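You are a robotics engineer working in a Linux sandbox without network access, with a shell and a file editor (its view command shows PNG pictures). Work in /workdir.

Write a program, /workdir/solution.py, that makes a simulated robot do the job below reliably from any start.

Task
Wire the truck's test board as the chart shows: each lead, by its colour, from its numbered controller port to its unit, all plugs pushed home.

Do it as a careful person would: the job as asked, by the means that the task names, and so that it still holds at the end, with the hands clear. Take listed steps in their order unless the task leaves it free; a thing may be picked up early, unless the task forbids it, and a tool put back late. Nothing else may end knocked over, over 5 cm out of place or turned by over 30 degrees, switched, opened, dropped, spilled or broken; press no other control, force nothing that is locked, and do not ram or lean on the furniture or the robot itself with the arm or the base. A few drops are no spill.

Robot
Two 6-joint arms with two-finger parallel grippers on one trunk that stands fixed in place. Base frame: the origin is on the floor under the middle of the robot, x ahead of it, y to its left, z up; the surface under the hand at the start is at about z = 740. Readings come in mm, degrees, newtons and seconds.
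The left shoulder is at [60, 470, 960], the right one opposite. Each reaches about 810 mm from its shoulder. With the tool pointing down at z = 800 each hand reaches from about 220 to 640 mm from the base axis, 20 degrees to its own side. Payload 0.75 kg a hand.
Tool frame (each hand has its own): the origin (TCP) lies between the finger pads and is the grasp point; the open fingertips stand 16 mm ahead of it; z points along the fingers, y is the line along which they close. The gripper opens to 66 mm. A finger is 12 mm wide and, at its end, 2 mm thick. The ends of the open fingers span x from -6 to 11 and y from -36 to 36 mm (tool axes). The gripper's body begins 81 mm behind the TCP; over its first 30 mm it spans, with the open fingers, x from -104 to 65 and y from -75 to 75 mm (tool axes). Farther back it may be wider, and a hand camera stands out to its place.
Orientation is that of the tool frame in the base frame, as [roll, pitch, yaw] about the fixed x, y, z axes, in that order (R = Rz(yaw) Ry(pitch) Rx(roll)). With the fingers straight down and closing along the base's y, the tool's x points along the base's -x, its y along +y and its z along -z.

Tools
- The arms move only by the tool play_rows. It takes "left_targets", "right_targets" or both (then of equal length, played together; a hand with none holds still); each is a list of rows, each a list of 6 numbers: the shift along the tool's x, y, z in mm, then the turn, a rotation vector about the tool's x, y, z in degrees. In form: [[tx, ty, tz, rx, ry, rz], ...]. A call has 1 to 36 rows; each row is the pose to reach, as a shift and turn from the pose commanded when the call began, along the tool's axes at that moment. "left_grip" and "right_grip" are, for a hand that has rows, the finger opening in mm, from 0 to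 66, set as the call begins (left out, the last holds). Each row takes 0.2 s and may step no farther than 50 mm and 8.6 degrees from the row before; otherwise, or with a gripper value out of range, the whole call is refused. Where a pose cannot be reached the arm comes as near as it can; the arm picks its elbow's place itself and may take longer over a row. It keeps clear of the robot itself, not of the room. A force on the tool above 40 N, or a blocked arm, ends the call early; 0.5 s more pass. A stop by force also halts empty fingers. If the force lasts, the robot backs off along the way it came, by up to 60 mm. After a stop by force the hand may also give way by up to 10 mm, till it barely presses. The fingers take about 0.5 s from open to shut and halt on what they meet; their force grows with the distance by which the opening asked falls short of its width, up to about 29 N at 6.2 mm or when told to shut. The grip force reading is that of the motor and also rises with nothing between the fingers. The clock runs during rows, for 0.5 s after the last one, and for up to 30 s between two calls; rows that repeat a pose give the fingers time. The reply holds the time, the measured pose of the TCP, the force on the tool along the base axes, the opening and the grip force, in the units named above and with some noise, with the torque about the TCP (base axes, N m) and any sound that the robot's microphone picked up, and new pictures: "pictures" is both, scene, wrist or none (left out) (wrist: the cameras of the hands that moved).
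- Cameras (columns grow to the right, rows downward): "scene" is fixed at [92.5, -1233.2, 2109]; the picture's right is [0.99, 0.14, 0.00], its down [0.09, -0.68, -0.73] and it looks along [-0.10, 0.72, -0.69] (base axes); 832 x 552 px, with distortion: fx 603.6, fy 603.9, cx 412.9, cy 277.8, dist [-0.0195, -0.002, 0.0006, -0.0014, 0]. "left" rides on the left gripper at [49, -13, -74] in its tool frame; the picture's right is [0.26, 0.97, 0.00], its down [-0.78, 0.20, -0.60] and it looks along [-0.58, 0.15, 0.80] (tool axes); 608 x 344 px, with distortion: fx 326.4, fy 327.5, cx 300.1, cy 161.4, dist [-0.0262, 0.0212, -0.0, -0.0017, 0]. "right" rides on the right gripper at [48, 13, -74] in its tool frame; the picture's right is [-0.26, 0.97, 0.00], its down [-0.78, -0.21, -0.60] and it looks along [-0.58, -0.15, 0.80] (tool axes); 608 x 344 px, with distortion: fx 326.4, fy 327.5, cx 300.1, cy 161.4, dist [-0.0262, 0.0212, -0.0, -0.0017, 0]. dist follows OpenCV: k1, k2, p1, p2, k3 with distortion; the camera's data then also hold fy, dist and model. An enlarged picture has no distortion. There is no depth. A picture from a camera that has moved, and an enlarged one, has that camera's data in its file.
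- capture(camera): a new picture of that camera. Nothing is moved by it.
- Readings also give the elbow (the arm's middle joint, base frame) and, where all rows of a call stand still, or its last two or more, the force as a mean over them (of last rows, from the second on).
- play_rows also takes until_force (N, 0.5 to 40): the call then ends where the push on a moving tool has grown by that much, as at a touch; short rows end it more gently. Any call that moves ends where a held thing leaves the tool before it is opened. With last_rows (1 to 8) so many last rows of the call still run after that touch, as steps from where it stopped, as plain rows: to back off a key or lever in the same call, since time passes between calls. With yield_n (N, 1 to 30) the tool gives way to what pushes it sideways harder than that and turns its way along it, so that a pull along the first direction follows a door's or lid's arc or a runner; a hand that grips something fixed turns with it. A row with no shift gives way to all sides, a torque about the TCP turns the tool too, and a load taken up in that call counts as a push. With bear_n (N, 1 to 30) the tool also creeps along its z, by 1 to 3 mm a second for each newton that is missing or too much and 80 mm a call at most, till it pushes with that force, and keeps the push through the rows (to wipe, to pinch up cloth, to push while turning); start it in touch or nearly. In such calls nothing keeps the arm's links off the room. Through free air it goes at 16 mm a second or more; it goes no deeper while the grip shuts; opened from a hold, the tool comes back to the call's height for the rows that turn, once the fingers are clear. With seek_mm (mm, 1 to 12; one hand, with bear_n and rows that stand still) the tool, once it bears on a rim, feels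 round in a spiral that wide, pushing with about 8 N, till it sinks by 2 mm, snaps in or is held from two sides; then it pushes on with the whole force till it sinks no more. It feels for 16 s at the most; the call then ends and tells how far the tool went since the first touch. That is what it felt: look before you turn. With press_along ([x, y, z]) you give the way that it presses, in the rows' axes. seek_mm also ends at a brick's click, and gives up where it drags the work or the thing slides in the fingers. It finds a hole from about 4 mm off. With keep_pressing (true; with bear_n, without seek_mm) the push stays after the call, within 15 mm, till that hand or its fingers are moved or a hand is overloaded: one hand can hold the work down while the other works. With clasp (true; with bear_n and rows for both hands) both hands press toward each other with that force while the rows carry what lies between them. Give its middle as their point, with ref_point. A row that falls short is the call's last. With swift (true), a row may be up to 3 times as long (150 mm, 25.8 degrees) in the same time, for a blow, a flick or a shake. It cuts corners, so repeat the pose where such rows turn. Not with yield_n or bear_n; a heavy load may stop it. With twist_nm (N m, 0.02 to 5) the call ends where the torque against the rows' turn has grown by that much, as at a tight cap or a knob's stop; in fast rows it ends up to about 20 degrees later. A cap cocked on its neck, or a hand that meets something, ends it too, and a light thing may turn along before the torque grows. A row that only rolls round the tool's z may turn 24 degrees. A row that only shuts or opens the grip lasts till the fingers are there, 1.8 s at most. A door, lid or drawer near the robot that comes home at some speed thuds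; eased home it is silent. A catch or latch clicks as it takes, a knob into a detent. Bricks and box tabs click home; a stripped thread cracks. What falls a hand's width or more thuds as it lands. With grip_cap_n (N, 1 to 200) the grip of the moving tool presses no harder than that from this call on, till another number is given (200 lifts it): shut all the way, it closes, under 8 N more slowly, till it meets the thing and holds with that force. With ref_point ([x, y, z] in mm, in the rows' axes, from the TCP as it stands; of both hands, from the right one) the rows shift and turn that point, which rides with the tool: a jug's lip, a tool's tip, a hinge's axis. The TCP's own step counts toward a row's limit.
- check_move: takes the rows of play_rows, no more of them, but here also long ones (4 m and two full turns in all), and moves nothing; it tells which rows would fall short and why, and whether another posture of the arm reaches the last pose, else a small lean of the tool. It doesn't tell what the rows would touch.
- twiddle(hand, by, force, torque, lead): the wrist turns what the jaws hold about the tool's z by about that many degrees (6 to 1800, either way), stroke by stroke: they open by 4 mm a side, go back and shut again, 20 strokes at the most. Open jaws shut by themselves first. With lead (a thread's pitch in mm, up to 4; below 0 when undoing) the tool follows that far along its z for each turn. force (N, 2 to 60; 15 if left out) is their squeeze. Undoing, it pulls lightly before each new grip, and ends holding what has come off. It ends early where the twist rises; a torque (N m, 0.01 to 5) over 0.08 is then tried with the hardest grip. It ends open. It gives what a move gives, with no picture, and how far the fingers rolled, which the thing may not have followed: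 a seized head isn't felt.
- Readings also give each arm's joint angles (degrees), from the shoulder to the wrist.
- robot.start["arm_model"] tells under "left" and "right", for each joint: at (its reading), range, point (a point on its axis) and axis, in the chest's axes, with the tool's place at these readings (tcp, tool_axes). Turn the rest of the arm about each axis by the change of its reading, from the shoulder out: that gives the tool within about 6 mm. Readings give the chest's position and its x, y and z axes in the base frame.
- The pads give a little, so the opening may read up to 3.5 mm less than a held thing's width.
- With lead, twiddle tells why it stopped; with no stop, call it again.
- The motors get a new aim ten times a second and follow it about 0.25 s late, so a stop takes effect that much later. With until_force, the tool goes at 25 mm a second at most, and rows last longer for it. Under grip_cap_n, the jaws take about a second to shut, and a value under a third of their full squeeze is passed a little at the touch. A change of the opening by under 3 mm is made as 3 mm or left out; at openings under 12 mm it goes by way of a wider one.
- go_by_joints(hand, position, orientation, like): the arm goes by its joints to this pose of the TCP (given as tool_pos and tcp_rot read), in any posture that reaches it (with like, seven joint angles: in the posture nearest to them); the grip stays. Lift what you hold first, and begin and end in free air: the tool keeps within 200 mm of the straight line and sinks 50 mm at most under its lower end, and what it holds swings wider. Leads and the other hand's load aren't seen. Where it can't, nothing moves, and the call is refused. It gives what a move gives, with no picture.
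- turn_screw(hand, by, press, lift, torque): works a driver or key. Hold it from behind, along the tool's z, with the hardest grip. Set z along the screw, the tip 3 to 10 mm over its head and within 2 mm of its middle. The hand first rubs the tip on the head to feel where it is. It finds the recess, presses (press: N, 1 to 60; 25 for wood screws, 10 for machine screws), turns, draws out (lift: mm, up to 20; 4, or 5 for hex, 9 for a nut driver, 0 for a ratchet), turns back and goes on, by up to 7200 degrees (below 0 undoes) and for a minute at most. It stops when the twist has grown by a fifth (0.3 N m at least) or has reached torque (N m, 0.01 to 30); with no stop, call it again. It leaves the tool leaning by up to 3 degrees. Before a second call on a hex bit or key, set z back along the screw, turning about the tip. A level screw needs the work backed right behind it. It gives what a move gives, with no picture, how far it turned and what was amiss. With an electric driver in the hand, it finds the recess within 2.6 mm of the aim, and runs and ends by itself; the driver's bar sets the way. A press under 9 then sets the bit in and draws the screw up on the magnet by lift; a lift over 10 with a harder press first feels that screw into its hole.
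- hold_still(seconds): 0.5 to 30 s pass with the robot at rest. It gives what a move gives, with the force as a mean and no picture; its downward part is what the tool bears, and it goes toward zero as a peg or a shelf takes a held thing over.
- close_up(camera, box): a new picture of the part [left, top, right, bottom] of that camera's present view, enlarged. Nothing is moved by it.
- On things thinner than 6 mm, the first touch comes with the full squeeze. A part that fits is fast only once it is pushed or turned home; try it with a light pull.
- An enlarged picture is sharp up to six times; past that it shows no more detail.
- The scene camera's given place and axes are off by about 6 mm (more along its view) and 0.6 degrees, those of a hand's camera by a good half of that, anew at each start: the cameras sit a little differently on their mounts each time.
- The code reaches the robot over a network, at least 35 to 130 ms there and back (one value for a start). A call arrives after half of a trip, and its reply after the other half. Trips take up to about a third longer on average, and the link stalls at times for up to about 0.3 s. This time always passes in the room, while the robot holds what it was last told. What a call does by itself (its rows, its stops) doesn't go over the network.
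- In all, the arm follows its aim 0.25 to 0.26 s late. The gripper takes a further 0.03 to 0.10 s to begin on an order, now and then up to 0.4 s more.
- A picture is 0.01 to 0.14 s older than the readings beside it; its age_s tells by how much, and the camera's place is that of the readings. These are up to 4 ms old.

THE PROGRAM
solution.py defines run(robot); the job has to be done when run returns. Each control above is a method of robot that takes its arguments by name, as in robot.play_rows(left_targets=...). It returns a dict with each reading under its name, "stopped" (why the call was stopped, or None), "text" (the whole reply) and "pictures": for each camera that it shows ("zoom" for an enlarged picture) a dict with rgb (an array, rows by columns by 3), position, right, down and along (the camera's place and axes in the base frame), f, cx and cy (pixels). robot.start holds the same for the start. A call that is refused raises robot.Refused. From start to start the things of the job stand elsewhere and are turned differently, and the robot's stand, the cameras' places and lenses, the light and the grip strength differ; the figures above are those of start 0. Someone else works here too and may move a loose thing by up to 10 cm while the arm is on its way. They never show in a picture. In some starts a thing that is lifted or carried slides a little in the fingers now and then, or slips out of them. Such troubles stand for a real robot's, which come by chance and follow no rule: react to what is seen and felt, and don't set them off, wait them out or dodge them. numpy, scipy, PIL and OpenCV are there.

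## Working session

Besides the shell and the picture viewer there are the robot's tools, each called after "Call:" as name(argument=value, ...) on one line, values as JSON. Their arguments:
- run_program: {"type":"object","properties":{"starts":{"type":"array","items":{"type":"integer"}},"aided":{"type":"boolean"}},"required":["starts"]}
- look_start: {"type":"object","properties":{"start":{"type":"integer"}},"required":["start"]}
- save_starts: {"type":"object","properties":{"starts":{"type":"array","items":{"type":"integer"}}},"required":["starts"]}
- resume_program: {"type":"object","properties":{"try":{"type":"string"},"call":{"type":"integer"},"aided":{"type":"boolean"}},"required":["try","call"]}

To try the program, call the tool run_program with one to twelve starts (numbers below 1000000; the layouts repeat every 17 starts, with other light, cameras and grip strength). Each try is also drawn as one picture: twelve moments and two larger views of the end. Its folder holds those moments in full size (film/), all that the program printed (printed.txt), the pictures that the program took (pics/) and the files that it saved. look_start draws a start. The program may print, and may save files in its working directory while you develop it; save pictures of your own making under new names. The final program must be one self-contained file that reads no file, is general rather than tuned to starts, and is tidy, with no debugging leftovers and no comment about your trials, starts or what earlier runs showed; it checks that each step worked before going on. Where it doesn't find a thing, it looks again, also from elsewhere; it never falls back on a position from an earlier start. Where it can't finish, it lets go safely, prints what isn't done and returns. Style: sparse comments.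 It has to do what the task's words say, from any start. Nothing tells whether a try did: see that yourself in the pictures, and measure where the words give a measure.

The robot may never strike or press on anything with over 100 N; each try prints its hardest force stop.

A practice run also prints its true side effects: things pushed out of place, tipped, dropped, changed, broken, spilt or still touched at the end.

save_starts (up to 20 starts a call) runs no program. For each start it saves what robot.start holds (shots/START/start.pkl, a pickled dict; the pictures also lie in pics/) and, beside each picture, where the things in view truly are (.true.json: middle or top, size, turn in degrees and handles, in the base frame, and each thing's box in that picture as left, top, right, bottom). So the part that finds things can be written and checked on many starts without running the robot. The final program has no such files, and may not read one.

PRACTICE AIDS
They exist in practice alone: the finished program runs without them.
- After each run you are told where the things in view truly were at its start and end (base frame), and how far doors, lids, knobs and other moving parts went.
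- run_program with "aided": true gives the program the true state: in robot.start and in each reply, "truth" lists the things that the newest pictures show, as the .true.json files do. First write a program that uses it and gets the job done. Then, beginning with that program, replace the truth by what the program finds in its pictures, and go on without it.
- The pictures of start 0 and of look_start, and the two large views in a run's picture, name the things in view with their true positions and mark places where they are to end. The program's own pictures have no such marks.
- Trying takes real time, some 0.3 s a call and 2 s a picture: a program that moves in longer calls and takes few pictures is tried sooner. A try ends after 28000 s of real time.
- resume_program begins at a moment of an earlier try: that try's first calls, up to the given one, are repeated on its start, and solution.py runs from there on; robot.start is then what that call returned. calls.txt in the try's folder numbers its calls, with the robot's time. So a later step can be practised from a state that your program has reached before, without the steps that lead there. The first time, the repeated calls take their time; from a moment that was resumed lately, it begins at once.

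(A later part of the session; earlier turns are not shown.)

```bash
cd /workdir && ls && wc -l p*.py dev*.py && cat p6.py
```

```text
ba0.py
ba1.py
cal.py
dev.py
dev2.py
dev3.py
e1.py
e2.py
e3.py
grid.py
lg.sh
lib0.py
lib1.py
log.txt
mk.py
old
p1.py
p2.py
p3.py
p4.py
p5.py
p6.py
pics
plot.py
runs
shots
sol.py
solution.py
start0
t.py
v
vw.py
  143 p1.py
  181 p2.py
  236 p3.py
  164 p4.py
  213 p5.py
  421 p6.py
    9 plot.py
   88 dev.py
   39 dev2.py
    7 dev3.py
 1501 total
# ---------------------------------------------------------------- choosing the next move

Move = namedtuple('Move', 'cost arm plug slant socket spot')
SLANTS = {28: 0, 22: .6, 34: .6, 17: 2.5}  # slant of the fingers to the plug: its cost
OPEN = 26
SLACK_REACH = 270  # how far from its socket the free plug of a lead comes to lie


class Planner(Bench):

    def __init__(self, robot):
        super().__init__(robot)
        self.wiring, self.tried = {}, []

    def open_sockets(self, colour):
        return [socket for socket in self.wiring[colour] if socket not in self.seated]

    def cables_near(self, plug):
        """Whether another lead lies where the fingers would close on a plug."""
        points = np.vstack([p for colour, p in self.cables.items() if colour != plug.colour])
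        local = np.abs(place(inv(plug.pose), points))
        return np.sum((local[:, 0] < 10) & (local[:, 1] < OPEN / 2 + 3)) > 1

    def grasp_cost(self, arm, plug, hold):
        tool = plug.pose @ inv(hold)
        q = arm.inverse(tool)
        cost = arm.strain(q) + arm.strain(arm.inverse(shifted(tool, 100 * UP)))
        if cost == np.inf:
            return cost
        spheres = arm.spheres(q, OPEN)
        room = self.board_room(spheres)
        if room < 2:
            return np.inf
        for other in self.loose:
            if other.colour != plug.colour:
                local = place(inv(other.pose), spheres[:, :3])
                apart = box_distance(local, [((-19, -6, -6), (21, 6, 6))]) - spheres[:, 3]
                cost += 6 * (apart.min() < 2)
        return cost + 2 * max(0, 1 - room / 20) + 1.5 * self.cables_near(plug)

    def insertion(self, arm, socket, hold):
        """The cost and azimuth of the best way for an arm to push a plug into a socket."""
        options = [(np.inf, 0)]
        for azimuth in range(-48, 49, 12):
            home = self.board @ upright(socket, azimuth)
            q = arm.inverse(home @ inv(hold))
            cost = arm.strain(q) + arm.strain(arm.inverse(self.lead_in(home) @ inv(hold)))
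            if cost < np.inf:
                spheres = arm.spheres(q, 20)
                room = self.board_room(spheres[spheres[:, 2] > home[2, 3] - 2])
                if room > 3 and self.board_room(spheres) > 0:
                    options.append((cost + abs(azimuth + 10 * arm.side) / 40, azimuth))
        return min(options)

    @staticmethod
    def lead_in(home):
        return home @ frame((-38, 0, 65))

    def trailing(self, plug, socket):
        """Where a lead's free plug will lie once its other plug is in a socket."""
        anchor = self.on_board(*SOCKETS[socket])
        away = (plug.pose[:3, 3] - anchor)[:2]
        spot = anchor[:2] + away * min(norm(away) + 40, SLACK_REACH) / norm(away)
        swing = -np.sign(away[1]) * np.clip((norm(away) - 340) / 4, -25, 0)
        return plug._replace(pose=flat(*spot, self.level + 6, heading(away) + swing))

    def repeats(self, arm, plug, slant):
        """A cost for grasps that were tried at this place before."""
        return sum(2 + 2 * (move.arm is arm) + 2 * (move.slant == slant) for move in self.tried
                   if move.plug.colour == plug.colour and norm((move.plug.pose - plug.pose)[:3, 3]) < 15)

    def direct_moves(self, plug, sockets, insertions):
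        for arm, (slant, cost), socket in itertools.product(self.arms, SLANTS.items(), sockets):
            if (arm, slant, socket) not in insertions:
                insertions[arm, slant, socket] = self.insertion(arm, socket, held(slant))[0]
            cost += insertions[arm, slant, socket] + self.repeats(arm, plug, slant)
            if cost < np.inf:
                cost += self.grasp_cost(arm, plug, held(slant))
            if cost < np.inf:
                yield Move(cost, arm, plug, slant, socket, None)

    def resting_places(self, plug, insertions):
        """Places on the table within the lead's reach, with the cost of plugging in from there."""
        sockets = self.open_sockets(plug.colour)
        anchors = [self.on_board(*SOCKETS[s]) for s in self.wiring[plug.colour] if s not in sockets]
        anchor = anchors[0] if anchors else place(plug.pose, (-SLACK_REACH, 0, 0))
        for azimuth in range(0, 360, 10):
            spot = flat(*anchor[:2], self.level + 6, azimuth) @ frame((SLACK_REACH, 0, 0))
            x, y, _ = place(inv(self.board), spot[:3, 3])
            if spot[0, 3] > 255 and x < -115 and abs(y) < 240:
                onward = [move.cost for move in self.direct_moves(plug._replace(pose=spot), sockets, insertions)]
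                yield min(onward + [30]) + norm((spot - plug.pose)[:3, 3]) / 150, spot

    def detours(self, plug, insertions):
        """Moves that lay a plug down where it can be taken better."""
        places = [(cost, spot) for cost, spot in self.resting_places(plug, insertions)
                  if cost < 30 and norm((spot - plug.pose)[:3, 3]) > 30]
        for arm, slant in itertools.product(self.arms, (28, 14, 0, -14)):
            taking = self.grasp_cost(arm, plug, held(slant)) + self.repeats(arm, plug, slant)
            for cost, spot in places * bool(taking < np.inf):
                cost += 8 + taking + self.grasp_cost(arm, plug._replace(pose=spot), held(slant))
                if cost < np.inf:
                    yield Move(cost, arm, plug, slant, None, spot)

    def sequel(self, move, insertions):
        """The cost of what a lead's first move leaves to be done with its other plug."""
        rest = [socket for socket in self.open_sockets(move.plug.colour) if socket != move.socket]
        for mate in self.loose:
            if mate.colour == move.plug.colour and mate is not move.plug and len(rest) == 1:
                mate = self.trailing(mate, move.socket)
                x, y, _ = place(inv(self.board), mate.pose[:3, 3])
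                cramped = np.clip((x + 135) / 10, 0, 12) + max(0, abs(y) - 270) / 20
                return min([12] + [m.cost for m in self.direct_moves(mate, rest, insertions)]) + cramped
        return 15

    def turn_cost(self, colour):
        """A begun lead comes first, then leads that lie on top, and short spans before long ones."""
        if len(self.open_sockets(colour)) == 1:
            return -40
        buried = sum(self.crossings.count((upper, colour)) > self.crossings.count((colour, upper))
                     for upper in self.wiring if self.open_sockets(upper))
        port, unit = self.wiring[colour]
        return 20 * buried + norm(SOCKETS[port] - SOCKETS[unit]) / 30

    def plan(self):
        """The possible moves, best first."""
        insertions, options = {}, []
        for plug in self.loose:
            sockets = self.open_sockets(plug.colour)
            moves = list(self.direct_moves(plug, sockets, insertions))
            if min((move.cost for move in moves), default=np.inf) > 10:
                moves += self.detours(plug, insertions)
            sequels = {}
            for move in moves:
                if move.socket not in sequels:
                    sequels[move.socket] = self.sequel(move, insertions) + self.turn_cost(plug.colour)
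                options.append(move._replace(cost=move.cost + sequels[move.socket]))
        return sorted(options, key=lambda move: move.cost)


# ---------------------------------------------------------------- the job

class Job(Planner):

    def close_look(self, arm, plug):
        """The plug's pose from the hand's camera above it, or None if it isn't there."""
        view = arm.view(plug.pose[:3, 3], 1.6)
        found = find_plugs(view, self.level, self.hidden(), [plug.colour])
        found = [other for other in found if norm((other.pose - plug.pose)[:3, 3]) < 30]
        if not found:
            return None
        rough = max(found, key=lambda other: other.score).pose
        fit = view.fit(plug_shape(plug.colour), lambda x: rough @ nudge(x), (3, 3, 1.5, 1, 3, 5), 1, (6, 4, 3))
        return plug._replace(pose=flat(*fit.pose[:3, 3], heading(fit.pose[:, 0])))

    def in_hand(self, arm, colour, expected):
        """The pose of the held plug in the tool frame, or None if it isn't seen in the fingers."""
        if not arm.holding:
            return None
        view = arm.view(place(arm.pose, expected[:3, 3]), 1.8)
        view.blockers = [place(view.tool, finger(-arm.side, arm.gap))]
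        fits = [view.fit(plug_shape(colour), lambda x: view.tool @ expected @ frame((along, 0, 0)) @ nudge(x),
                         (4, .7, 1.5, 1, 3, 1), 1, (12, 7, 4, 3), search=24) for along in (0, -7, 7)]
        best = max(fits, key=lambda fit: fit.count)
        return inv(view.tool) @ best.pose if best.support > .5 else None

    @staticmethod
    def well_held(grip, hold):
        if grip is None:
            return False
        along, _, across, _, slant, _ = difference(hold, grip)
        return abs(along) < 7 and abs(across) < 6.5 and abs(slant) < 14

    def rise(self, arm, grip=None):
        """Lifts the hand into free air."""
        pose = arm.pose
        for inward in (0, .1, .25):
            shift = (arm.shoulder - pose[:3, 3]) * inward
            shift[2] = max(0, self.level + 190 - pose[2, 3])
            if arm.move(shifted(pose, shift), grip):
                return

    def take(self, arm, plug, hold):
        """Picks a plug up. Gives its pose in the tool frame, or None with the hand in free air."""
        self.park(self.other(arm))
        above = [arm.inverse(shifted(plug.pose @ inv(hold), UP * height)) for height in (170, 135, 100)]
        if not any(self.travel(arm, q, 66) for q in above if arm.strain(q) < np.inf):
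            return None
        for height, gap in ((60, 44), (28, OPEN + 6)):
            if plug and arm.move(shifted(plug.pose @ inv(hold), height * UP), gap):
                plug = self.close_look(arm, plug)
        if plug and self.grasp_cost(arm, plug, hold) < np.inf:
            tool = plug.pose @ inv(hold)
            arm.move(shifted(tool, 12 * UP), OPEN, pace=8)
            arm.move(shifted(tool, 2.5 * UP * self.cables_near(plug)), pace=5, learn=False)
            arm.grip(0)
            grasped = arm.pose
            if arm.holding:
                arm.lift(15)
                grip = self.in_hand(arm, plug.colour, hold @ frame((0, 0, tool[2, 3] - grasped[2, 3])))
                if self.well_held(grip, hold):
                    return grip
                arm.move(grasped, pace=8, learn=False)
            arm.grip(OPEN)
        self.rise(arm)
        return None

    def carry(self, arm, pose):
        """Lifts a held plug and swings it to a tool pose."""
        arm.lift(self.level + 95 - arm.pose[2, 3], pace=22)
        for rise in (15, 45, 80):
            path = arm.swing(arm.q, arm.inverse(pose), rise)
            if all(self.board_room(spheres) > 12 and (spheres[:, 2] - spheres[:, 3]).min() > self.level + 20
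                   for spheres in (arm.spheres(q, 12) for q in path[1:])):
                return arm.follow(path, pace=18)
        return False

    def lay_down(self, arm, spot, hold):
        """Puts a held plug on the table and clears the hand."""
        self.park(self.other(arm))
        tool = spot @ inv(hold)
        if arm.holding and self.carry(arm, shifted(tool, 60 * UP)):
            arm.move(shifted(tool, 2 * UP), pace=12, learn=False)
        arm.grip(OPEN)
        self.rise(arm)

    def watch(self, holder, socket, azimuth):
        """Brings the other hand's camera to a clear side view of a socket."""
        arm, target = self.other(holder), self.on_board(*SOCKETS[socket] + 10 * UP)
        spheres = holder.spheres(holder.q, 12)
        spheres = spheres[norm(spheres[:, :3] - target, axis=1) > 45]

        def blocked(q):
            ray = np.linspace(target, (arm.forward(q) @ arm.mount)[:3, 3], 30)[2:]
            past = (norm(ray[:, None] - spheres[:, :3], axis=2) - spheres[:, 3]).min()
            past = min(past, self.board_room(np.c_[ray, np.zeros(len(ray))]))
            return max(0, 16 - past) / 2

        return self.face(arm, target, azimuth, 10, 340, blocked)

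    def side_view(self, arm, socket, blockers=()):
        """An enlarged picture of a socket, its camera's pose set by the board that it shows."""
        target = self.on_board(*SOCKETS[socket] + 12 * UP)
        view = arm.view(target, min(5, norm(target - (arm.pose @ arm.mount)[:3, 3]) / 115))
        own, view.blockers = view.blockers, view.blockers + list(blockers)
        fit = fit_board(view, self.board, .6, self.free_sockets(), search=36)
        if fit.support < .35:
            return None
        view.blockers = own
        view.displace(self.board @ inv(fit.pose))
        return view

    def sight_plug(self, holder, colour, grip, socket, spread):
        """The held plug's pose in the tool frame by the other hand's picture, or None.

        The spread tells how far off it may be, along the base's axes.
        """
        tool = holder.pose
        fingers = [place(tool, finger(side, holder.gap)) for side in (1, -1)]
        view = self.side_view(self.other(holder), socket, fingers + [place(tool @ grip, BODY)])
        if view is None:
            return None
        view.blockers.append(min(fingers, key=lambda points: norm(points.mean(0) - view.eye)))
        fit = view.fit(plug_shape(colour), lambda x: frame(x[:3]) @ tool @ grip @ frame(rotation=turn(x[3:])),
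                       (*spread, 1, 4, .1), 1, (7, 5, 3, 3), search=30)
        return inv(tool) @ fit.pose if fit.support > .5 else None

    def seat_gap(self, arm, plug, socket, blockers=()):
        """How far a plug stands above home, from an arm's camera; None if it isn't seen there."""
        home = self.board @ plug.pose
        view = self.side_view(arm, socket, [place(home, BODY), *blockers])
        if view is None:
            return None
        view.blockers += sorted(blockers, key=lambda points: norm(points.mean(0) - view.eye))[:1]
        fits = [view.fit(plug_shape(plug.colour), lambda x: shifted(home, gap * UP) @ nudge(x),
                         (3, .4, .4, 15, 2, 2), 1, (8, 5, 3, 3)) for gap in (0, 3, 6, 9)]
        best = max(fits, key=lambda fit: fit.count)
        return best.pose[2, 3] - home[2, 3] if best.support > .5 else None

    @staticmethod
    def touch_down(arm, pose):
        """Lowers the pin till it stands on something. Gives how far below a tool pose that is."""
        arm.move(shifted(pose, 5 * UP), pace=5)
        for _ in range(4):
            before = arm.pose
            arm.press([shifted(pose, (before[2, 3] - pose[2, 3] - 2) * UP)], 4)
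            if before[2, 3] - arm.pose[2, 3] < 1.5:
                break
        return pose[2, 3] - arm.pose[2, 3]

    @staticmethod
    def enters(arm, rim):
        """Lowers the pin from the tool pose at which it would touch the rim. True if it sinks in."""
        for height in (12, 6, 2.5, 2, 1.5):
            if height > 2 or norm((arm.pose - rim)[:2, 3]) > .8:
                arm.move(shifted(rim, height * UP), pace=max(2, height / 2.5))
        arm.move(shifted(rim, -1.3 * UP), pace=2, learn=False)
        for force in (3.5, 7):
            arm.press([shifted(arm.pose, -UP)], force)
        return rim[2, 3] - arm.pose[2, 3] > 2

    @staticmethod
    def push(arm, grip):
        """Pushes ever harder, rocking the plug about its pin. True if it snaps in."""
        start = arm.pose
        pin = frame(place(start @ grip, (16, 0, 0)))
        cone = [3.5 * turn((0, 0, azimuth))[0] for azimuth in range(0, 361, 30)] + [np.zeros(3)]
        snapped = False
        for force in (10, 14, 14, 18, 21, 24, 27):
            level = frame((0, 0, arm.pose[2, 3] - start[2, 3] - 1))
            leans = cone if force > 10 else cone[-1:]
            reply = arm.press([level @ pin @ frame(rotation=turn(lean)) @ inv(pin) @ start for lean in leans], force)
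            snapped = any(sound in reply['text'] for sound in ('snap', 'click'))
            if snapped or reply['stopped'] or arm.pose[2, 3] < start[2, 3] - 9:
                break
        arm.relax()
        return snapped

    def drive_home(self, arm, plug, grip, socket):
        """Pushes an entered plug home, gripping it anew if the fingers slide. True if it stays in."""
        start, home = arm.pose, self.board @ plug.pose
        for _ in range(3):
            if self.push(arm, grip):
                return True
            fingers = [place(arm.pose, finger(side, arm.gap)) for side in (1, -1)]
            gap = self.seat_gap(self.other(arm), plug, socket, fingers)
            if gap is None or gap > 4.5:
                return False
            if gap < .8:
                break
            arm.grip(18)
            arm.move(shifted(start, (home[2, 3] + gap + 1 - (start @ grip)[2, 3]) * UP), pace=3)
            arm.grip(0)
        return True

    def plug_in(self, arm, plug, grip, socket):
        """Takes a held plug from the lead-in to home. True if it stands in its socket.

        The pin first touches down beside the socket: that gives its height, and with the
        height known the side view gives its place.
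        """
        rim = shifted(self.board @ plug.pose, 10 * UP)
        arm.move(shifted(rim, 14 * UP) @ inv(grip), pace=12)
        for angle in (75, 105, 55):
            self.watch(arm, socket, heading(-rim[:3, 2]) - angle * arm.side)
            seen = self.sight_plug(arm, plug.colour, grip, socket, (2.5, 2.5, 1))
            if seen is None:
                continue
            grip = seen
            sunk = self.touch_down(arm, shifted(rim, -9 * self.board[:3, 0]) @ inv(grip))
            grip = inv(arm.pose) @ shifted(arm.pose @ grip, sunk * UP)
            for attempt in range(3):
                seen = self.sight_plug(arm, plug.colour, grip, socket, (2.5, 2.5, .2))
                arm.relax()
                arm.lift(14)
                if seen is None or not arm.holding:
                    break
                grip = seen
                if self.enters(arm, rim @ inv(grip)):
                    if self.drive_home(arm, plug, grip, socket):
                        return True
                    break
            arm.relax()
            arm.lift((rim @ inv(grip))[2, 3] + 14 - arm.pose[2, 3])
            grip = self.in_hand(arm, plug.colour, grip)
            if not self.well_held(grip, held(28)):
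                break
        return False

    @staticmethod
    def let_go(arm, home):
        """Opens the fingers and draws them back from a standing plug."""
        arm.grip(22)
        for back, up, pace in ((12, 4, 6), (48, 22, 14), (40, 30, 18)):
            arm.move(shifted(arm.pose, home[:3, 2] * back + up * UP), pace=pace)

    def perform(self, move):
        """Takes a plug to its socket and pushes it home, or else lays it back on the table."""
        arm, colour, socket, hold = move.arm, move.plug.colour, move.socket, held(move.slant)
        self.tried.append(move)
        grip = self.take(arm, move.plug, hold)
        if grip is None:
            return
        if socket is None:
            return self.lay_down(arm, move.spot, grip)
        cost, azimuth = min(self.insertion(arm, socket, grip), self.insertion(arm, socket, hold))
        plug = Plug(colour, upright(socket, azimuth), 1)
        home = self.board @ plug.pose
        if cost < np.inf and self.carry(arm, self.lead_in(home) @ inv(grip)):
            seen = self.in_hand(arm, colour, grip)
            grip = grip if seen is None else seen
            if arm.holding and self.well_held(grip, hold) and self.plug_in(arm, plug, grip, socket):
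                self.let_go(arm, home)
                self.seated[socket] = plug
                self.seat_gap(self.other(arm), plug, socket)
                self.park(self.other(arm))
                return self.rise(arm)
        self.lay_down(arm, move.plug.pose, hold)

    def work(self):
        if not any(self.calibrate() for _ in range(2)):
            return
        self.wiring = self.read_chart() or {}
        side = 1
        for _ in range(14):
            wanted = {colour: len(self.open_sockets(colour)) for colour in self.wiring}
            if not any(wanted.values()):
                break
            begun = {colour: 1 for colour in wanted if wanted[colour] == 1}
            self.survey(begun or wanted, side)
            moves = self.plan()
            if not moves:
                break
            self.perform(moves[0])
            side = moves[0].arm.side
        for arm in self.arms:
            self.park(arm)


def run(robot):
    Job(robot).work()
```

```bash
cd /workdir && cat p1.py p2.py p3.py
```

```text
"""Wires the truck's test board as its chart shows.

One hand takes a plug off the table and stands it over its socket, the other hand's camera
lines it up, and the plug is pushed home. Units: mm, degrees, newtons.
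"""
import itertools
from collections import namedtuple

import cv2
import numpy as np
from numpy.linalg import inv, norm

# ---------------------------------------------------------------- geometry

UP = np.array([0., 0., 1.])


def turn(vector):
    return cv2.Rodrigues(np.radians(np.asarray(vector, float)))[0]


def turn_of(rotation):
    return np.degrees(cv2.Rodrigues(np.ascontiguousarray(rotation))[0].ravel())


def frame(position=(0, 0, 0), rotation=np.eye(3)):
    pose = np.eye(4)
    pose[:3, :3], pose[:3, 3] = rotation, position
    return pose


def flat(x, y, z, yaw):
    return frame((x, y, z), turn((0, 0, yaw)))


def nudge(x):
    return frame(x[:3], turn(x[3:]))


def shifted(pose, shift):
    return frame(shift) @ pose


def difference(a, b):
    """Shift and turn from pose a to pose b, along the axes of a."""
    return np.r_[(b[:3, 3] - a[:3, 3]) @ a[:3, :3], turn_of(a[:3, :3].T @ b[:3, :3])]


def place(pose, points):
    return np.asarray(points) @ pose[:3, :3].T + pose[:3, 3]


def heading(vector):
    return np.degrees(np.arctan2(vector[1], vector[0]))


def wrap(angle):
    return (angle + 180) % 360 - 180


def pointing(azimuth, tilt):
    """Tool axes with the fingers tilted from straight down toward an azimuth."""
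    return turn((0, 0, azimuth)) @ turn((0, -tilt, 0)) @ np.diag([-1., 1., -1.])


def estimate(residuals, sigma, start=None, rounds=5, outlier=1.):
    """Robust least squares with a zero-mean prior. Gives the estimate and its covariance."""
    prior = 1 / np.square(sigma, dtype=float)
    x = np.zeros(len(prior)) if start is None else start
    for _ in range(rounds):
        r = residuals(x)
        slope = np.column_stack([(residuals(x + d) - r) / .02 for d in np.eye(len(x)) * .02])
        weighted = slope.T / (1 + (r / outlier) ** 2)
        covariance = inv(weighted @ slope + np.diag(prior))
        x = x - covariance @ (weighted @ r + prior * x)
    return x, covariance


# ---------------------------------------------------------------- shapes of the things

Solid = namedtuple('Solid', 'points colour')


def block(low, high, bevel=0.):
    middle, half = np.add(low, high) / 2, np.subtract(high, low) / 2
    return np.array([middle + np.array(sign) * (half - bevel + bevel * axis)
                     for sign in itertools.product((-1, 1), repeat=3) for axis in np.eye(3)])


def lathe(*rings):
    angles = np.radians(np.arange(0, 360, 20))
    return np.array([(x, r * np.cos(a), r * np.sin(a)) for x, r in rings for a in angles])


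LEAD_COLOURS = ('red', 'orange', 'yellow', 'blue')
HUES = {'red': (-18, 12, .5), 'orange': (14, 39, .63), 'yellow': (42, 68, .48),
        'green': (100, 170, .3), 'blue': (200, 238, .45), 'purple': (245, 300, .28)}

# Board frame: x away from the robot, y to its left, z up from the table.
UNITS = {'blue': 215, 'green': 130, 'red': -130, 'purple': -215}
SOCKETS = {**{port: np.array([-20, 90 - 36 * port, 36.1]) for port in (1, 2, 3, 4)},
           **{colour: np.array([-30, y, 34.1]) for colour, y in UNITS.items()}}
BOARD = [Solid(block((-56.5, -74.7, 12.3), (1.7, 74.7, 36.1), 1), 'dark'),
         Solid(block((23.8, -36.6, 12.3), (56.7, 36.6, 30.4), 1), 'green'),
         Solid(block((16.6, -237.2, 12.3), (60.4, -192.7, 35.1), 1), 'dark'),
         *(Solid(block((-59.4, y - 25.4, 12.3), (-15.1, y + 25.4, 34.1), 1), colour)
           for colour, y in UNITS.items())]
PLATE = ((-75, -260, 0), (75, 260, 12.3))
RING_RADIUS = 3.7
BACK_ROW = ((8, -250, 0), (70, 250, 60))
CHART_ROOM = ((150, -600, 0), (500, 600, 280))

# Plug frame: origin in the middle of the body, x along the pin, which is 10 mm long.
BODY = block((-11, -5.85, -5.85), (11, 5.85, 5.85), 1.1)
BOOT = lathe((-11, 4.1), (-19, 2.7))
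LEAD_LENGTH = 375


def plug_shape(colour):
    return [Solid(BODY, colour), Solid(BOOT, colour)]


def held(slant):
    """Pose in the tool frame of a plug taken with the fingers slanted toward its pin."""
    return frame((5, 0, 13), turn((0, -slant, 0)) @ np.diag([1., -1., -1.]))


def upright(socket, azimuth):
    """Pose on the board of a plug that was pushed home by a hand pointing along an azimuth."""
    axes = np.array([[0., 0., -1.], [0., -1., 0.], [-1., 0., 0.]])
    return frame(SOCKETS[socket] + 11 * UP, turn((0, 0, azimuth)) @ axes)


# A finger's cross-sections in the tool frame: z, x from and to, y from and to beyond the gap.
FINGER = np.array([(16, -.7, 9.2, 0, 1.8), (-22.4, -14.15, 17, 3.65, 18.4), (-54, -25, 33, 6, 24)])


def finger(side, gap, levels=FINGER[:, 0]):
    sections = [[np.interp(-z, -FINGER[:, 0], column) for column in FINGER.T] for z in levels]
    return np.array([(x, side * (gap / 2 + y), z) for z, x0, x1, y0, y1 in sections
                     for x in (x0, (x0 + x1) / 2, x1) for y in (y0, y1)])


# ---------------------------------------------------------------- pictures

Fit = namedtuple('Fit', 'x pose covariance support count')


class View:
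    """An undistorted picture with the pose of its camera."""

    def __init__(self, picture):
        self.rgb, self.f = picture['rgb'], picture['f']
        self.centre = np.array([picture['cx'], picture['cy']])
        axes = np.column_stack([picture['right'], picture['down'], picture['along']])
        self.pose = frame(picture['position'], turn(turn_of(axes)))
        if np.any(picture.get('dist', 0)):
            ideal = np.array([[self.f, 0, picture['cx']], [0, self.f, picture['cy']], [0, 0, 1]])
            lens = ideal.copy()
            lens[1, 1] = picture['fy']
            self.rgb = cv2.undistort(self.rgb, lens, np.array(picture['dist']), None, ideal)
        soft = cv2.GaussianBlur(self.rgb.astype(np.float32), (0, 0), .8)
        self.tone = np.sqrt(soft + 4)
        hue, strength, light = cv2.split(cv2.cvtColor(soft / 255, cv2.COLOR_RGB2HSV))
        self.masks = {name: ((hue - low) % 360 < high - low) & (strength > least) & (light > .1)
                      for name, (low, high, least) in HUES.items()}
        self.masks['dark'] = (light < .5) & ((strength < .4) | (light < .15))
        self.size = np.array(hue.shape[::-1])
        self.blockers = []

    @property
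    def eye(self):
        return self.pose[:3, 3]

    def displace(self, motion):
        self.pose = motion @ self.pose
        self.blockers = [place(motion, points) for points in self.blockers]

    def depth(self, points):
        return (points - self.eye) @ self.pose[:3, 2]

    def pixel(self, points):
        local = (points - self.eye) @ self.pose[:3, :3]
        return local[..., :2] / np.maximum(local[..., 2:], 1) * self.f + self.centre

    def on_level(self, pixel, z):
        """Where the ray through a pixel meets a level plane, or None."""
        ray = self.pose[:3, :3] @ np.r_[(pixel - self.centre) / self.f, 1]
        return self.eye + ray * (z - self.eye[2]) / ray[2] if ray[2] < -.15 else None

    def inside(self, pixels, margin=0):
        return np.all((pixels >= margin) & (pixels <= self.size - 1 - margin), axis=-1)

    @staticmethod
    def sample(image, pixels):
        grid = pixels.reshape(-1, pixels.shape[-2], 2).astype(np.float32)
        values = cv2.remap(image.astype(np.float32), grid, None, cv2.INTER_LINEAR,
                           borderMode=cv2.BORDER_REPLICATE)
        return values.reshape(pixels.shape[:-1] + image.shape[2:])

    def paint(self, shapes):
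        """Numbers each pixel by the last of these convex shapes that covers it."""
        canvas = np.zeros(self.size[::-1], np.uint8)
        for number, points in enumerate(shapes, 1):
            if self.depth(points).min() > 5:
                hull = cv2.convexHull((self.pixel(points) * 8).round().astype(np.int32))
                cv2.fillConvexPoly(canvas, hull, number, shift=3)
        return canvas

    def outline(self, solids, pose, step):
        """Points on the solids' visible silhouettes, with their outward normals and colours."""
        solids = sorted(solids, key=lambda s: -norm(place(pose, s.points.mean(0)) - self.eye))
        shapes = [place(pose, s.points) for s in solids]
        canvas = self.paint(shapes + self.blockers)
        points, normals, colours = [], [], []
        for number, (solid, shape) in enumerate(zip(solids, shapes), 1):
            if self.depth(shape).min() <= 5:
                continue
            pixels = self.pixel(shape)
            hull = cv2.convexHull(pixels.astype(np.float32), returnPoints=False).ravel()
            for a, b in zip(hull, np.roll(hull, -1)):
                edge = pixels[b] - pixels[a]
                count = int(norm(shape[b] - shape[a]) / step + .5)
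                if count == 0 or norm(edge) < 2:
                    continue
                normal = np.array([edge[1], -edge[0]]) / norm(edge)
                part = (np.arange(count)[:, None] + .5) / count
                line = solid.points[a] + part * (solid.points[b] - solid.points[a])
                at = self.pixel(place(pose, line))
                line, at = line[self.inside(at, 5)], at[self.inside(at, 5)]
                within, beyond = ((at + d * normal).round().astype(int) for d in (-1.5, 2.5))
                seen = ((canvas[within[:, 1], within[:, 0]] == number)
                        & (canvas[beyond[:, 1], beyond[:, 0]] < number))
                points += list(line[seen])
                normals += [normal] * seen.sum()
                colours += [solid.colour] * seen.sum()
        return np.reshape(points, (-1, 3)), np.reshape(normals, (-1, 2)), colours

    def edge_strength(self, pixels, normals, colours):
        """How much each of the pixels (a row for each normal) looks like the rim of its colour."""
        across = normals[:, None]
        step = self.sample(self.tone, pixels + across) - self.sample(self.tone, pixels - across)
        strength = np.minimum(norm(step, axis=-1), 6 + norm(step, axis=-1) / 10)
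        for colour in set(colours):
            rows = np.array([c == colour for c in colours])
            mask, at, out = self.masks[colour], pixels[rows], 2.5 * across[rows]
            strength[rows] *= self.sample(mask, at - out) * (1 - .5 * self.sample(mask, at + out))
        return strength * self.inside(pixels, 3)

    def find_edges(self, pixels, normals, colours, reach):
        offsets = np.arange(-reach - .5, reach + .75, .5)
        lines = pixels[:, None] + offsets[:, None] * normals[:, None]
        strength = self.edge_strength(lines, normals, colours)
        best = (strength * (1 - .4 * (offsets / reach) ** 2))[:, 1:-1].argmax(1) + 1
        before, peak, after = (strength[np.arange(len(best)), best + k] for k in (-1, 0, 1))
        fine = np.clip((before - after) / np.minimum(before - 2 * peak + after, -1e-6), -2, 2)
        return pixels + (offsets[best] + fine / 4)[:, None] * normals, peak > .7

    def find_ring(self, pose, socket):
        """The pixel of a socket's light ring, looked for near its expected place."""
        spot = place(pose, socket)
        steps = np.arange(-11, 11.1, .25)
        patch = np.stack(np.meshgrid(steps, steps, [0.], indexing='ij'), -1)[:, :, 0]
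        pixels = self.pixel(place(pose, socket + patch))
        if not self.inside(pixels).all() or self.f * (self.eye - spot)[2] < .4 * self.depth(spot) ** 2:
            return None
        radius = norm(patch, axis=-1)[20:-20, 20:-20]
        ring = np.exp(-.5 * ((radius - RING_RADIUS) / .55) ** 2).astype(np.float32)
        score = cv2.matchTemplate(self.sample(self.rgb.min(2), pixels), ring, cv2.TM_CCOEFF_NORMED)
        score = cv2.resize(score, None, fx=5, fy=5, interpolation=cv2.INTER_CUBIC)
        shift = (np.array(np.unravel_index(score.argmax(), score.shape)) - 2) / 20 - 5
        return self.pixel(place(pose, socket + np.r_[shift, 0])) if score.max() > .55 else None

    def best_shift(self, solids, pose, step, reach):
        """The picture shift, up to reach pixels, that lays the solids' outline best on edges."""
        points, normals, colours = self.outline(solids, pose, step)
        if len(points) == 0:
            return np.zeros(2)
        steps = np.arange(-reach, reach + .1, 1.5)
        shifts = np.stack(np.meshgrid(steps, steps), -1).reshape(-1, 2)
        pixels = self.pixel(place(pose, points))[:, None] + shifts
        score = np.minimum(self.edge_strength(pixels, normals, colours), 2.5).sum(0)
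        return shifts[(score * (1 - .15 * (norm(shifts, axis=1) / reach) ** 2)).argmax()]

    def fit(self, solids, where, sigma, step, reaches, search=0, rings=()):
        """Finds the x that lays the solids, at the pose where(x), on the picture's edges."""
        x = np.zeros(len(sigma))
        shift = self.best_shift(solids, where(x), step, search) if search else 0
        for reach in reaches:
            pose = where(x)
            points, normals, colours = self.outline(solids, pose, step)
            if len(points) < 12:
                return Fit(x, pose, None, 0., 0)
            edges, found = self.find_edges(self.pixel(place(pose, points)) + shift,
                                           normals, colours, reach)
            marks = [(ring, self.find_ring(pose, ring)) for ring in rings if reach < 8]
            marks = [mark for mark in marks if mark[1] is not None]
            shift = 0

            def residuals(x):
                pose = where(x)
                off = ((self.pixel(place(pose, points)) - edges) * normals).sum(1)[found]
                return np.concatenate([off] + [self.pixel(place(pose, ring)) - at
                                               for ring, at in marks for _ in range(6)])

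            x, covariance = estimate(residuals, sigma, x, outlier=max(.8, reach / 3))
        tolerance = 1 + .3 * self.f / self.depth(place(pose, points)).mean()
        count = int((np.abs(residuals(x)[:found.sum()]) < tolerance).sum())
        return Fit(x, where(x), covariance, count / len(points), count)

    def about_camera(self, pose):
        return lambda x: self.pose @ nudge(x) @ inv(self.pose) @ pose

    def blobs(self, mask, least_area):
        _, _, stats, centres = cv2.connectedComponentsWithStats(mask.astype(np.uint8))
        order = np.argsort(-stats[1:, 4]) + 1
        return [(centres[i], stats[i]) for i in order if stats[i, 4] >= least_area]


def opened(mask, size):
    kernel = cv2.getStructuringElement(cv2.MORPH_ELLIPSE, (int(size) | 1,) * 2)
    return cv2.morphologyEx(mask.astype(np.uint8), cv2.MORPH_OPEN, kernel) > 0


# ---------------------------------------------------------------- the arms

UPPER_ARM, FOREARM, HAND, ELBOW_BEND = 305.85, 300., 199.7, 11.23
LIMITS = np.array([(-175, 175), (-104, 70), (2, 178), (-175, 175), (10, 126), (-175, 175)], float)
TOOL_AXES = np.array([[0., 0., 1.], [0., 1., 0.], [-1., 0., 0.]])
STIFFNESS = np.array([2, 3.7, 5, 2, 2.5, .4])  # N m per degree


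class Link:
    """The robot, with its latest readings."""

    def __init__(self, robot):
        self.robot, self.readings = robot, robot.start

    def call(self, tool, **arguments):
        reply = getattr(self.robot, tool)(**arguments)
        if 'left_tool_pos' in reply:
            self.readings = reply
        return reply


class Arm:
    """One arm. Joint angles q are true ones: the motors' readings plus calibrated offsets."""

    def __init__(self, link, name):
        self.link, self.name, self.side = link, name, 1 if name == 'left' else -1
        self.shoulder = np.array([60., 470. * self.side, 960.])
        axes = np.column_stack([(.2562 * self.side, .9666, 0), (-.7758, .2057 * self.side, -.5965),
                                (-.5766, .1528 * self.side, .8026)])
        self.given_mount = frame((48.65, -13 * self.side, -73.3 + .6 * self.side), turn(turn_of(axes)))
        self.mount, self.offsets = self.given_mount, np.zeros(6)
        self.lag = np.array([[.15, 0, .7, .22, .15, .18], [-.16, -.35, -.03, -.12, -.25, -.18]])
        self.command = self.q

    def chain(self, q):
        """Elbow, wrist and tool pose."""
        base = turn((0, 0, -self.side * q[0]))
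        elbow = self.shoulder + base @ turn((0, q[1] + ELBOW_BEND, 0))[:, 2] * UPPER_ARM
        forearm = base @ turn((0, q[1] + q[2] - 90, 0))
        wrist = elbow + forearm[:, 0] * FOREARM
        axes = (forearm @ turn((-self.side * q[3], 0, 0)) @ turn((0, q[4], 0))
                @ turn((-self.side * q[5], 0, 0)) @ TOOL_AXES)
        return elbow, wrist, frame(wrist + axes[:, 2] * HAND, axes)

    def forward(self, q):
        return self.chain(q)[2]

    def inverse(self, pose):
        wrist = pose[:3, 3] - pose[:3, 2] * HAND - self.shoulder
        span = np.clip(norm(wrist), 50, UPPER_ARM + FOREARM - .1)

        def corner(a, b, opposite):
            return np.degrees(np.arccos((a * a + b * b - opposite ** 2) / (2 * a * b)))

        lift = heading((wrist[2], norm(wrist[:2]))) - corner(UPPER_ARM, span, FOREARM)
        bend = 180 - corner(UPPER_ARM, FOREARM, span)
        forearm = turn((0, 0, heading(wrist))) @ turn((0, lift + bend - 90, 0))
        m = forearm.T @ pose[:3, :3] @ TOOL_AXES.T
        return np.array([-self.side * heading(wrist), lift - ELBOW_BEND, bend + ELBOW_BEND,
                         -self.side * heading((-m[2, 0], m[1, 0])),
                         heading((m[0, 0], norm(m[1:, 0]))),
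                         -self.side * heading((m[0, 2], m[0, 1]))])

    def strain(self, q):
        """A cost that grows toward the joints' limits and toward a stretched arm."""
        read = q - self.offsets
        room = np.minimum(read - LIMITS[:, 0], LIMITS[:, 1] - read)
        room[2] = min(room[2], (q[2] - ELBOW_BEND - 18) / 2)
        return np.inf if room.min() < 2 else np.sum(np.maximum(0, 1 - room / 16) ** 2) * 3

    def spheres(self, q, gap):
        """Rows of x, y, z and radius that cover the arm; those of the fingers have no radius."""
        elbow, wrist, pose = self.chain(q)
        tips = np.vstack([finger(side, gap, (16, 9, 2, -6, -14, -22, -32, -43, -54, -68))
                          for side in (1, -1)])
        body = np.array([(55, -13 * self.side, -81, 16), (-90, 0, -112, 33), (-50, 0, -135, 22),
                         *((0, y, -95, 25) for y in range(-60, 61, 20)),
                         *((0, 0, z, 35) for z in (-130, -165, -200))], float)
        links = np.vstack([np.linspace(wrist, elbow, 7)[1:], np.linspace(elbow, self.shoulder, 6)[1:]])
        return np.vstack([np.c_[place(pose, tips), np.zeros(len(tips))],
                          np.c_[place(pose, body[:, :3]), body[:, 3]],
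                          np.c_[links, np.full(len(links), 38)]])

    def lags(self, q):
        """Where each joint comes to rest beyond its command, after moving down or up its range."""
        reach = norm((place(self.forward(q), (0, 0, -150)) - self.shoulder)[:2]) / 1000
        return self.lag + np.outer((5.7, 1.3), np.eye(6)[1]) * reach

    def at_ease(self):
        """The command under which the arm stays where it is without pressing."""
        return self.q - self.offsets - self.lags(self.q).mean(0)

    def reading(self, name):
        return self.link.readings[f'{self.name}_{name}']

    @property
    def q(self):
        roll, pitch, yaw = self.reading('tcp_rot')
        axes = turn((0, 0, yaw)) @ turn((0, pitch, 0)) @ turn((roll, 0, 0))
        fine = self.inverse(frame(self.reading('tool_pos'), axes))
        rough = np.delete(self.reading('joint angles'), 2)
        return (fine if np.abs(fine - rough).max() < .5 else rough) + self.offsets

    @property
    def pose(self):
        return self.forward(self.q)

    @property
    def gap(self):
        return self.reading('finger_gap')

    @property
    def holding(self):
        """Whether the fingers stand as they do on a plug's body."""
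        return 8.5 < self.gap < 13.5

    def view(self, target=None, zoom=1):
        """A picture from the hand's camera; with a zoom, of the part around a target."""
        if zoom > 1:
            whole = self.link.robot.start['pictures'][self.name]
            size = np.array(whole['rgb'].shape[1::-1])
            local = place(inv(self.pose @ self.mount), target)
            middle = local[:2] / local[2] * whole['f'] + (whole['cx'], whole['cy'])
            corner = np.clip(middle - size / zoom / 2, 0, size - size / zoom)
            box = np.r_[corner, corner + size / zoom].tolist()
            view = View(self.link.call('close_up', camera=self.name, box=box)['pictures']['zoom'])
        else:
            view = View(self.link.call('capture', camera=self.name)['pictures'][self.name])
        view.tool = self.pose
        given = self.forward(self.q - self.offsets) @ self.given_mount
        view.pose = view.tool @ self.mount @ inv(given) @ view.pose
        view.blockers = [place(view.tool, finger(side, self.gap)) for side in (1, -1)]
        return view

    def aimed(self, target, azimuth, tilt, distance):
        """Joint angles at which the camera looks at a target."""
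        axes = pointing(azimuth, tilt)
        return self.inverse(frame(target - axes @ place(self.mount, (0, 0, distance)), axes))

    def line(self, start, pose):
        """Joint angles along a straight line of the tool, or None where it can't be followed."""
        first = self.forward(start)
        step = difference(first, pose)
        count = 1 + int(max(norm(step[:3]) / 8, norm(step[3:]) / 3))
        path = np.array([start] + [self.inverse(first @ nudge(step * (i + 1) / count))
                                   for i in range(count)])
        jumps = np.abs(np.diff(path, axis=0)).max() > 30
        return None if jumps or self.strain(path[-1]) == np.inf else path

    def swing(self, start, end, rise=0):
        """A path on which the wrist joints turn evenly while the tool keeps near a straight line."""
        a, b = self.forward(start)[:3, 3], self.forward(end)[:3, 3]
        path = np.linspace(start, end, 17)
        for q, t in zip(path[1:-1], np.linspace(0, 1, 17)[1:-1]):
            goal = a + (b - a) * t + UP * rise * min(1, 1.5 * np.sin(np.pi * t))
            q[:3] += estimate(lambda x: self.forward(q + np.r_[x, 0, 0, 0])[:3, 3] - goal,
                              [.5] * 3, rounds=2, outlier=1e4)[0]
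        return path

    def play(self, commands, grip=None):
        """Plays commanded joint angles as rows. Gives the last reply."""
        for first in range(0, len(commands), 36):
            origin = self.forward(self.command)
            batch = commands[first:first + 36]
            rows = [difference(origin, self.forward(c)).tolist() for c in batch]
            grips = {} if grip is None else {f'{self.name}_grip': grip}
            reply = self.link.call('play_rows', **{f'{self.name}_targets': rows}, **grips)
            self.command = batch[-1]
            if reply['stopped']:
                self.command = self.at_ease()
                break
        return reply

    def follow(self, path, grip=None, pace=22, learn=True):
        """Follows a path of joint angles, leading each joint by its lag. True if it arrived."""
        poses = [self.forward(q) for q in path]
        steps = np.array([difference(a, b) for a, b in zip(poses, poses[1:])])
        effort = np.r_[0, np.cumsum(np.max([norm(steps[:, :3], axis=1) / pace,
                                            norm(steps[:, 3:], axis=1) / 5,
                                            np.abs(np.diff(path, axis=0)).max(1) / 7], axis=0) + 1e-6)]
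        marks = np.linspace(0, effort[-1], int(effort[-1]) + 2)
        marks = np.insert(marks, -1, marks[-1] - marks[1] / 4)
        path = np.column_stack([np.interp(marks, effort, joint) for joint in np.transpose(path)])
        lag, commands = path[0] - self.offsets - self.command, []
        moving = np.ptp(path, axis=0) > (.04, .04, .04, .2, .2, .4)
        for before, q in zip(path, path[1:]):
            wanted = np.where(q > before, *self.lags(q)[::-1])
            lag = np.where(moving & (np.abs(q - before) > .002), np.clip(wanted, lag - 1.4, lag + 1.4), lag)
            commands.append(q - self.offsets - lag)
        if self.play(commands + commands[-1:], grip)['stopped']:
            return False
        error = self.q - path[-1]
        for joint in np.flatnonzero(learn & (lag == wanted) & (np.abs(error) < 1)):
            self.lag[int(path[-1, joint] > path[-2, joint]), joint] += error[joint] * (.5 if joint < 3 else .2)
        return np.abs(error).max() < 5

    def move(self, pose, grip=None, pace=22, learn=True):
        path = self.line(self.q, pose)
        return path is not None and self.follow(path, grip, pace, learn)

    def lift(self, height, pace=8):
        goal = shifted(self.pose, height * UP)
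        for _ in range(2):
            if self.pose[2, 3] < goal[2, 3] - 3:
                self.move(goal, pace=pace)

    def grip(self, gap):
        return self.play([self.command] * 4, gap)

    def press(self, poses, force):
        """Goes through some poses with a downward push, led by each joint's give under that push."""
        q = self.q
        lever = np.array([self.forward(q + d)[2, 3] - self.pose[2, 3] for d in np.eye(6)]) / np.radians(1000)
        lag = np.where(lever < 0, *self.lags(q)[::-1])
        lag = np.where(np.abs(lever) > .03, lag, q - self.offsets - self.command)
        commands = [self.inverse(pose) - self.offsets - lag - lever * force / STIFFNESS for pose in poses]
        return self.play([*np.linspace(self.command, commands[0], 4)[1:-1], *commands, *commands[-1:] * 2])

    def relax(self):
        self.play(np.linspace(self.command, self.at_ease(), 4)[1:])

    def anchor(self):
        """Commands the present place outright, so that later rows start from a known pose."""
        command = self.at_ease()
        pose = self.forward(command)
        angles = [heading((pose[2, 2], pose[2, 1])), -np.degrees(np.arcsin(pose[2, 0])),
                  heading(pose[:2, 0])]
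        try:
            self.link.call('go_by_joints', hand=self.name, position=pose[:3, 3].tolist(),
                           orientation=[float(a) for a in angles],
                           like=np.insert(command, 2, 0).tolist())
            self.command = command
        except self.link.robot.Refused:
            pass
```

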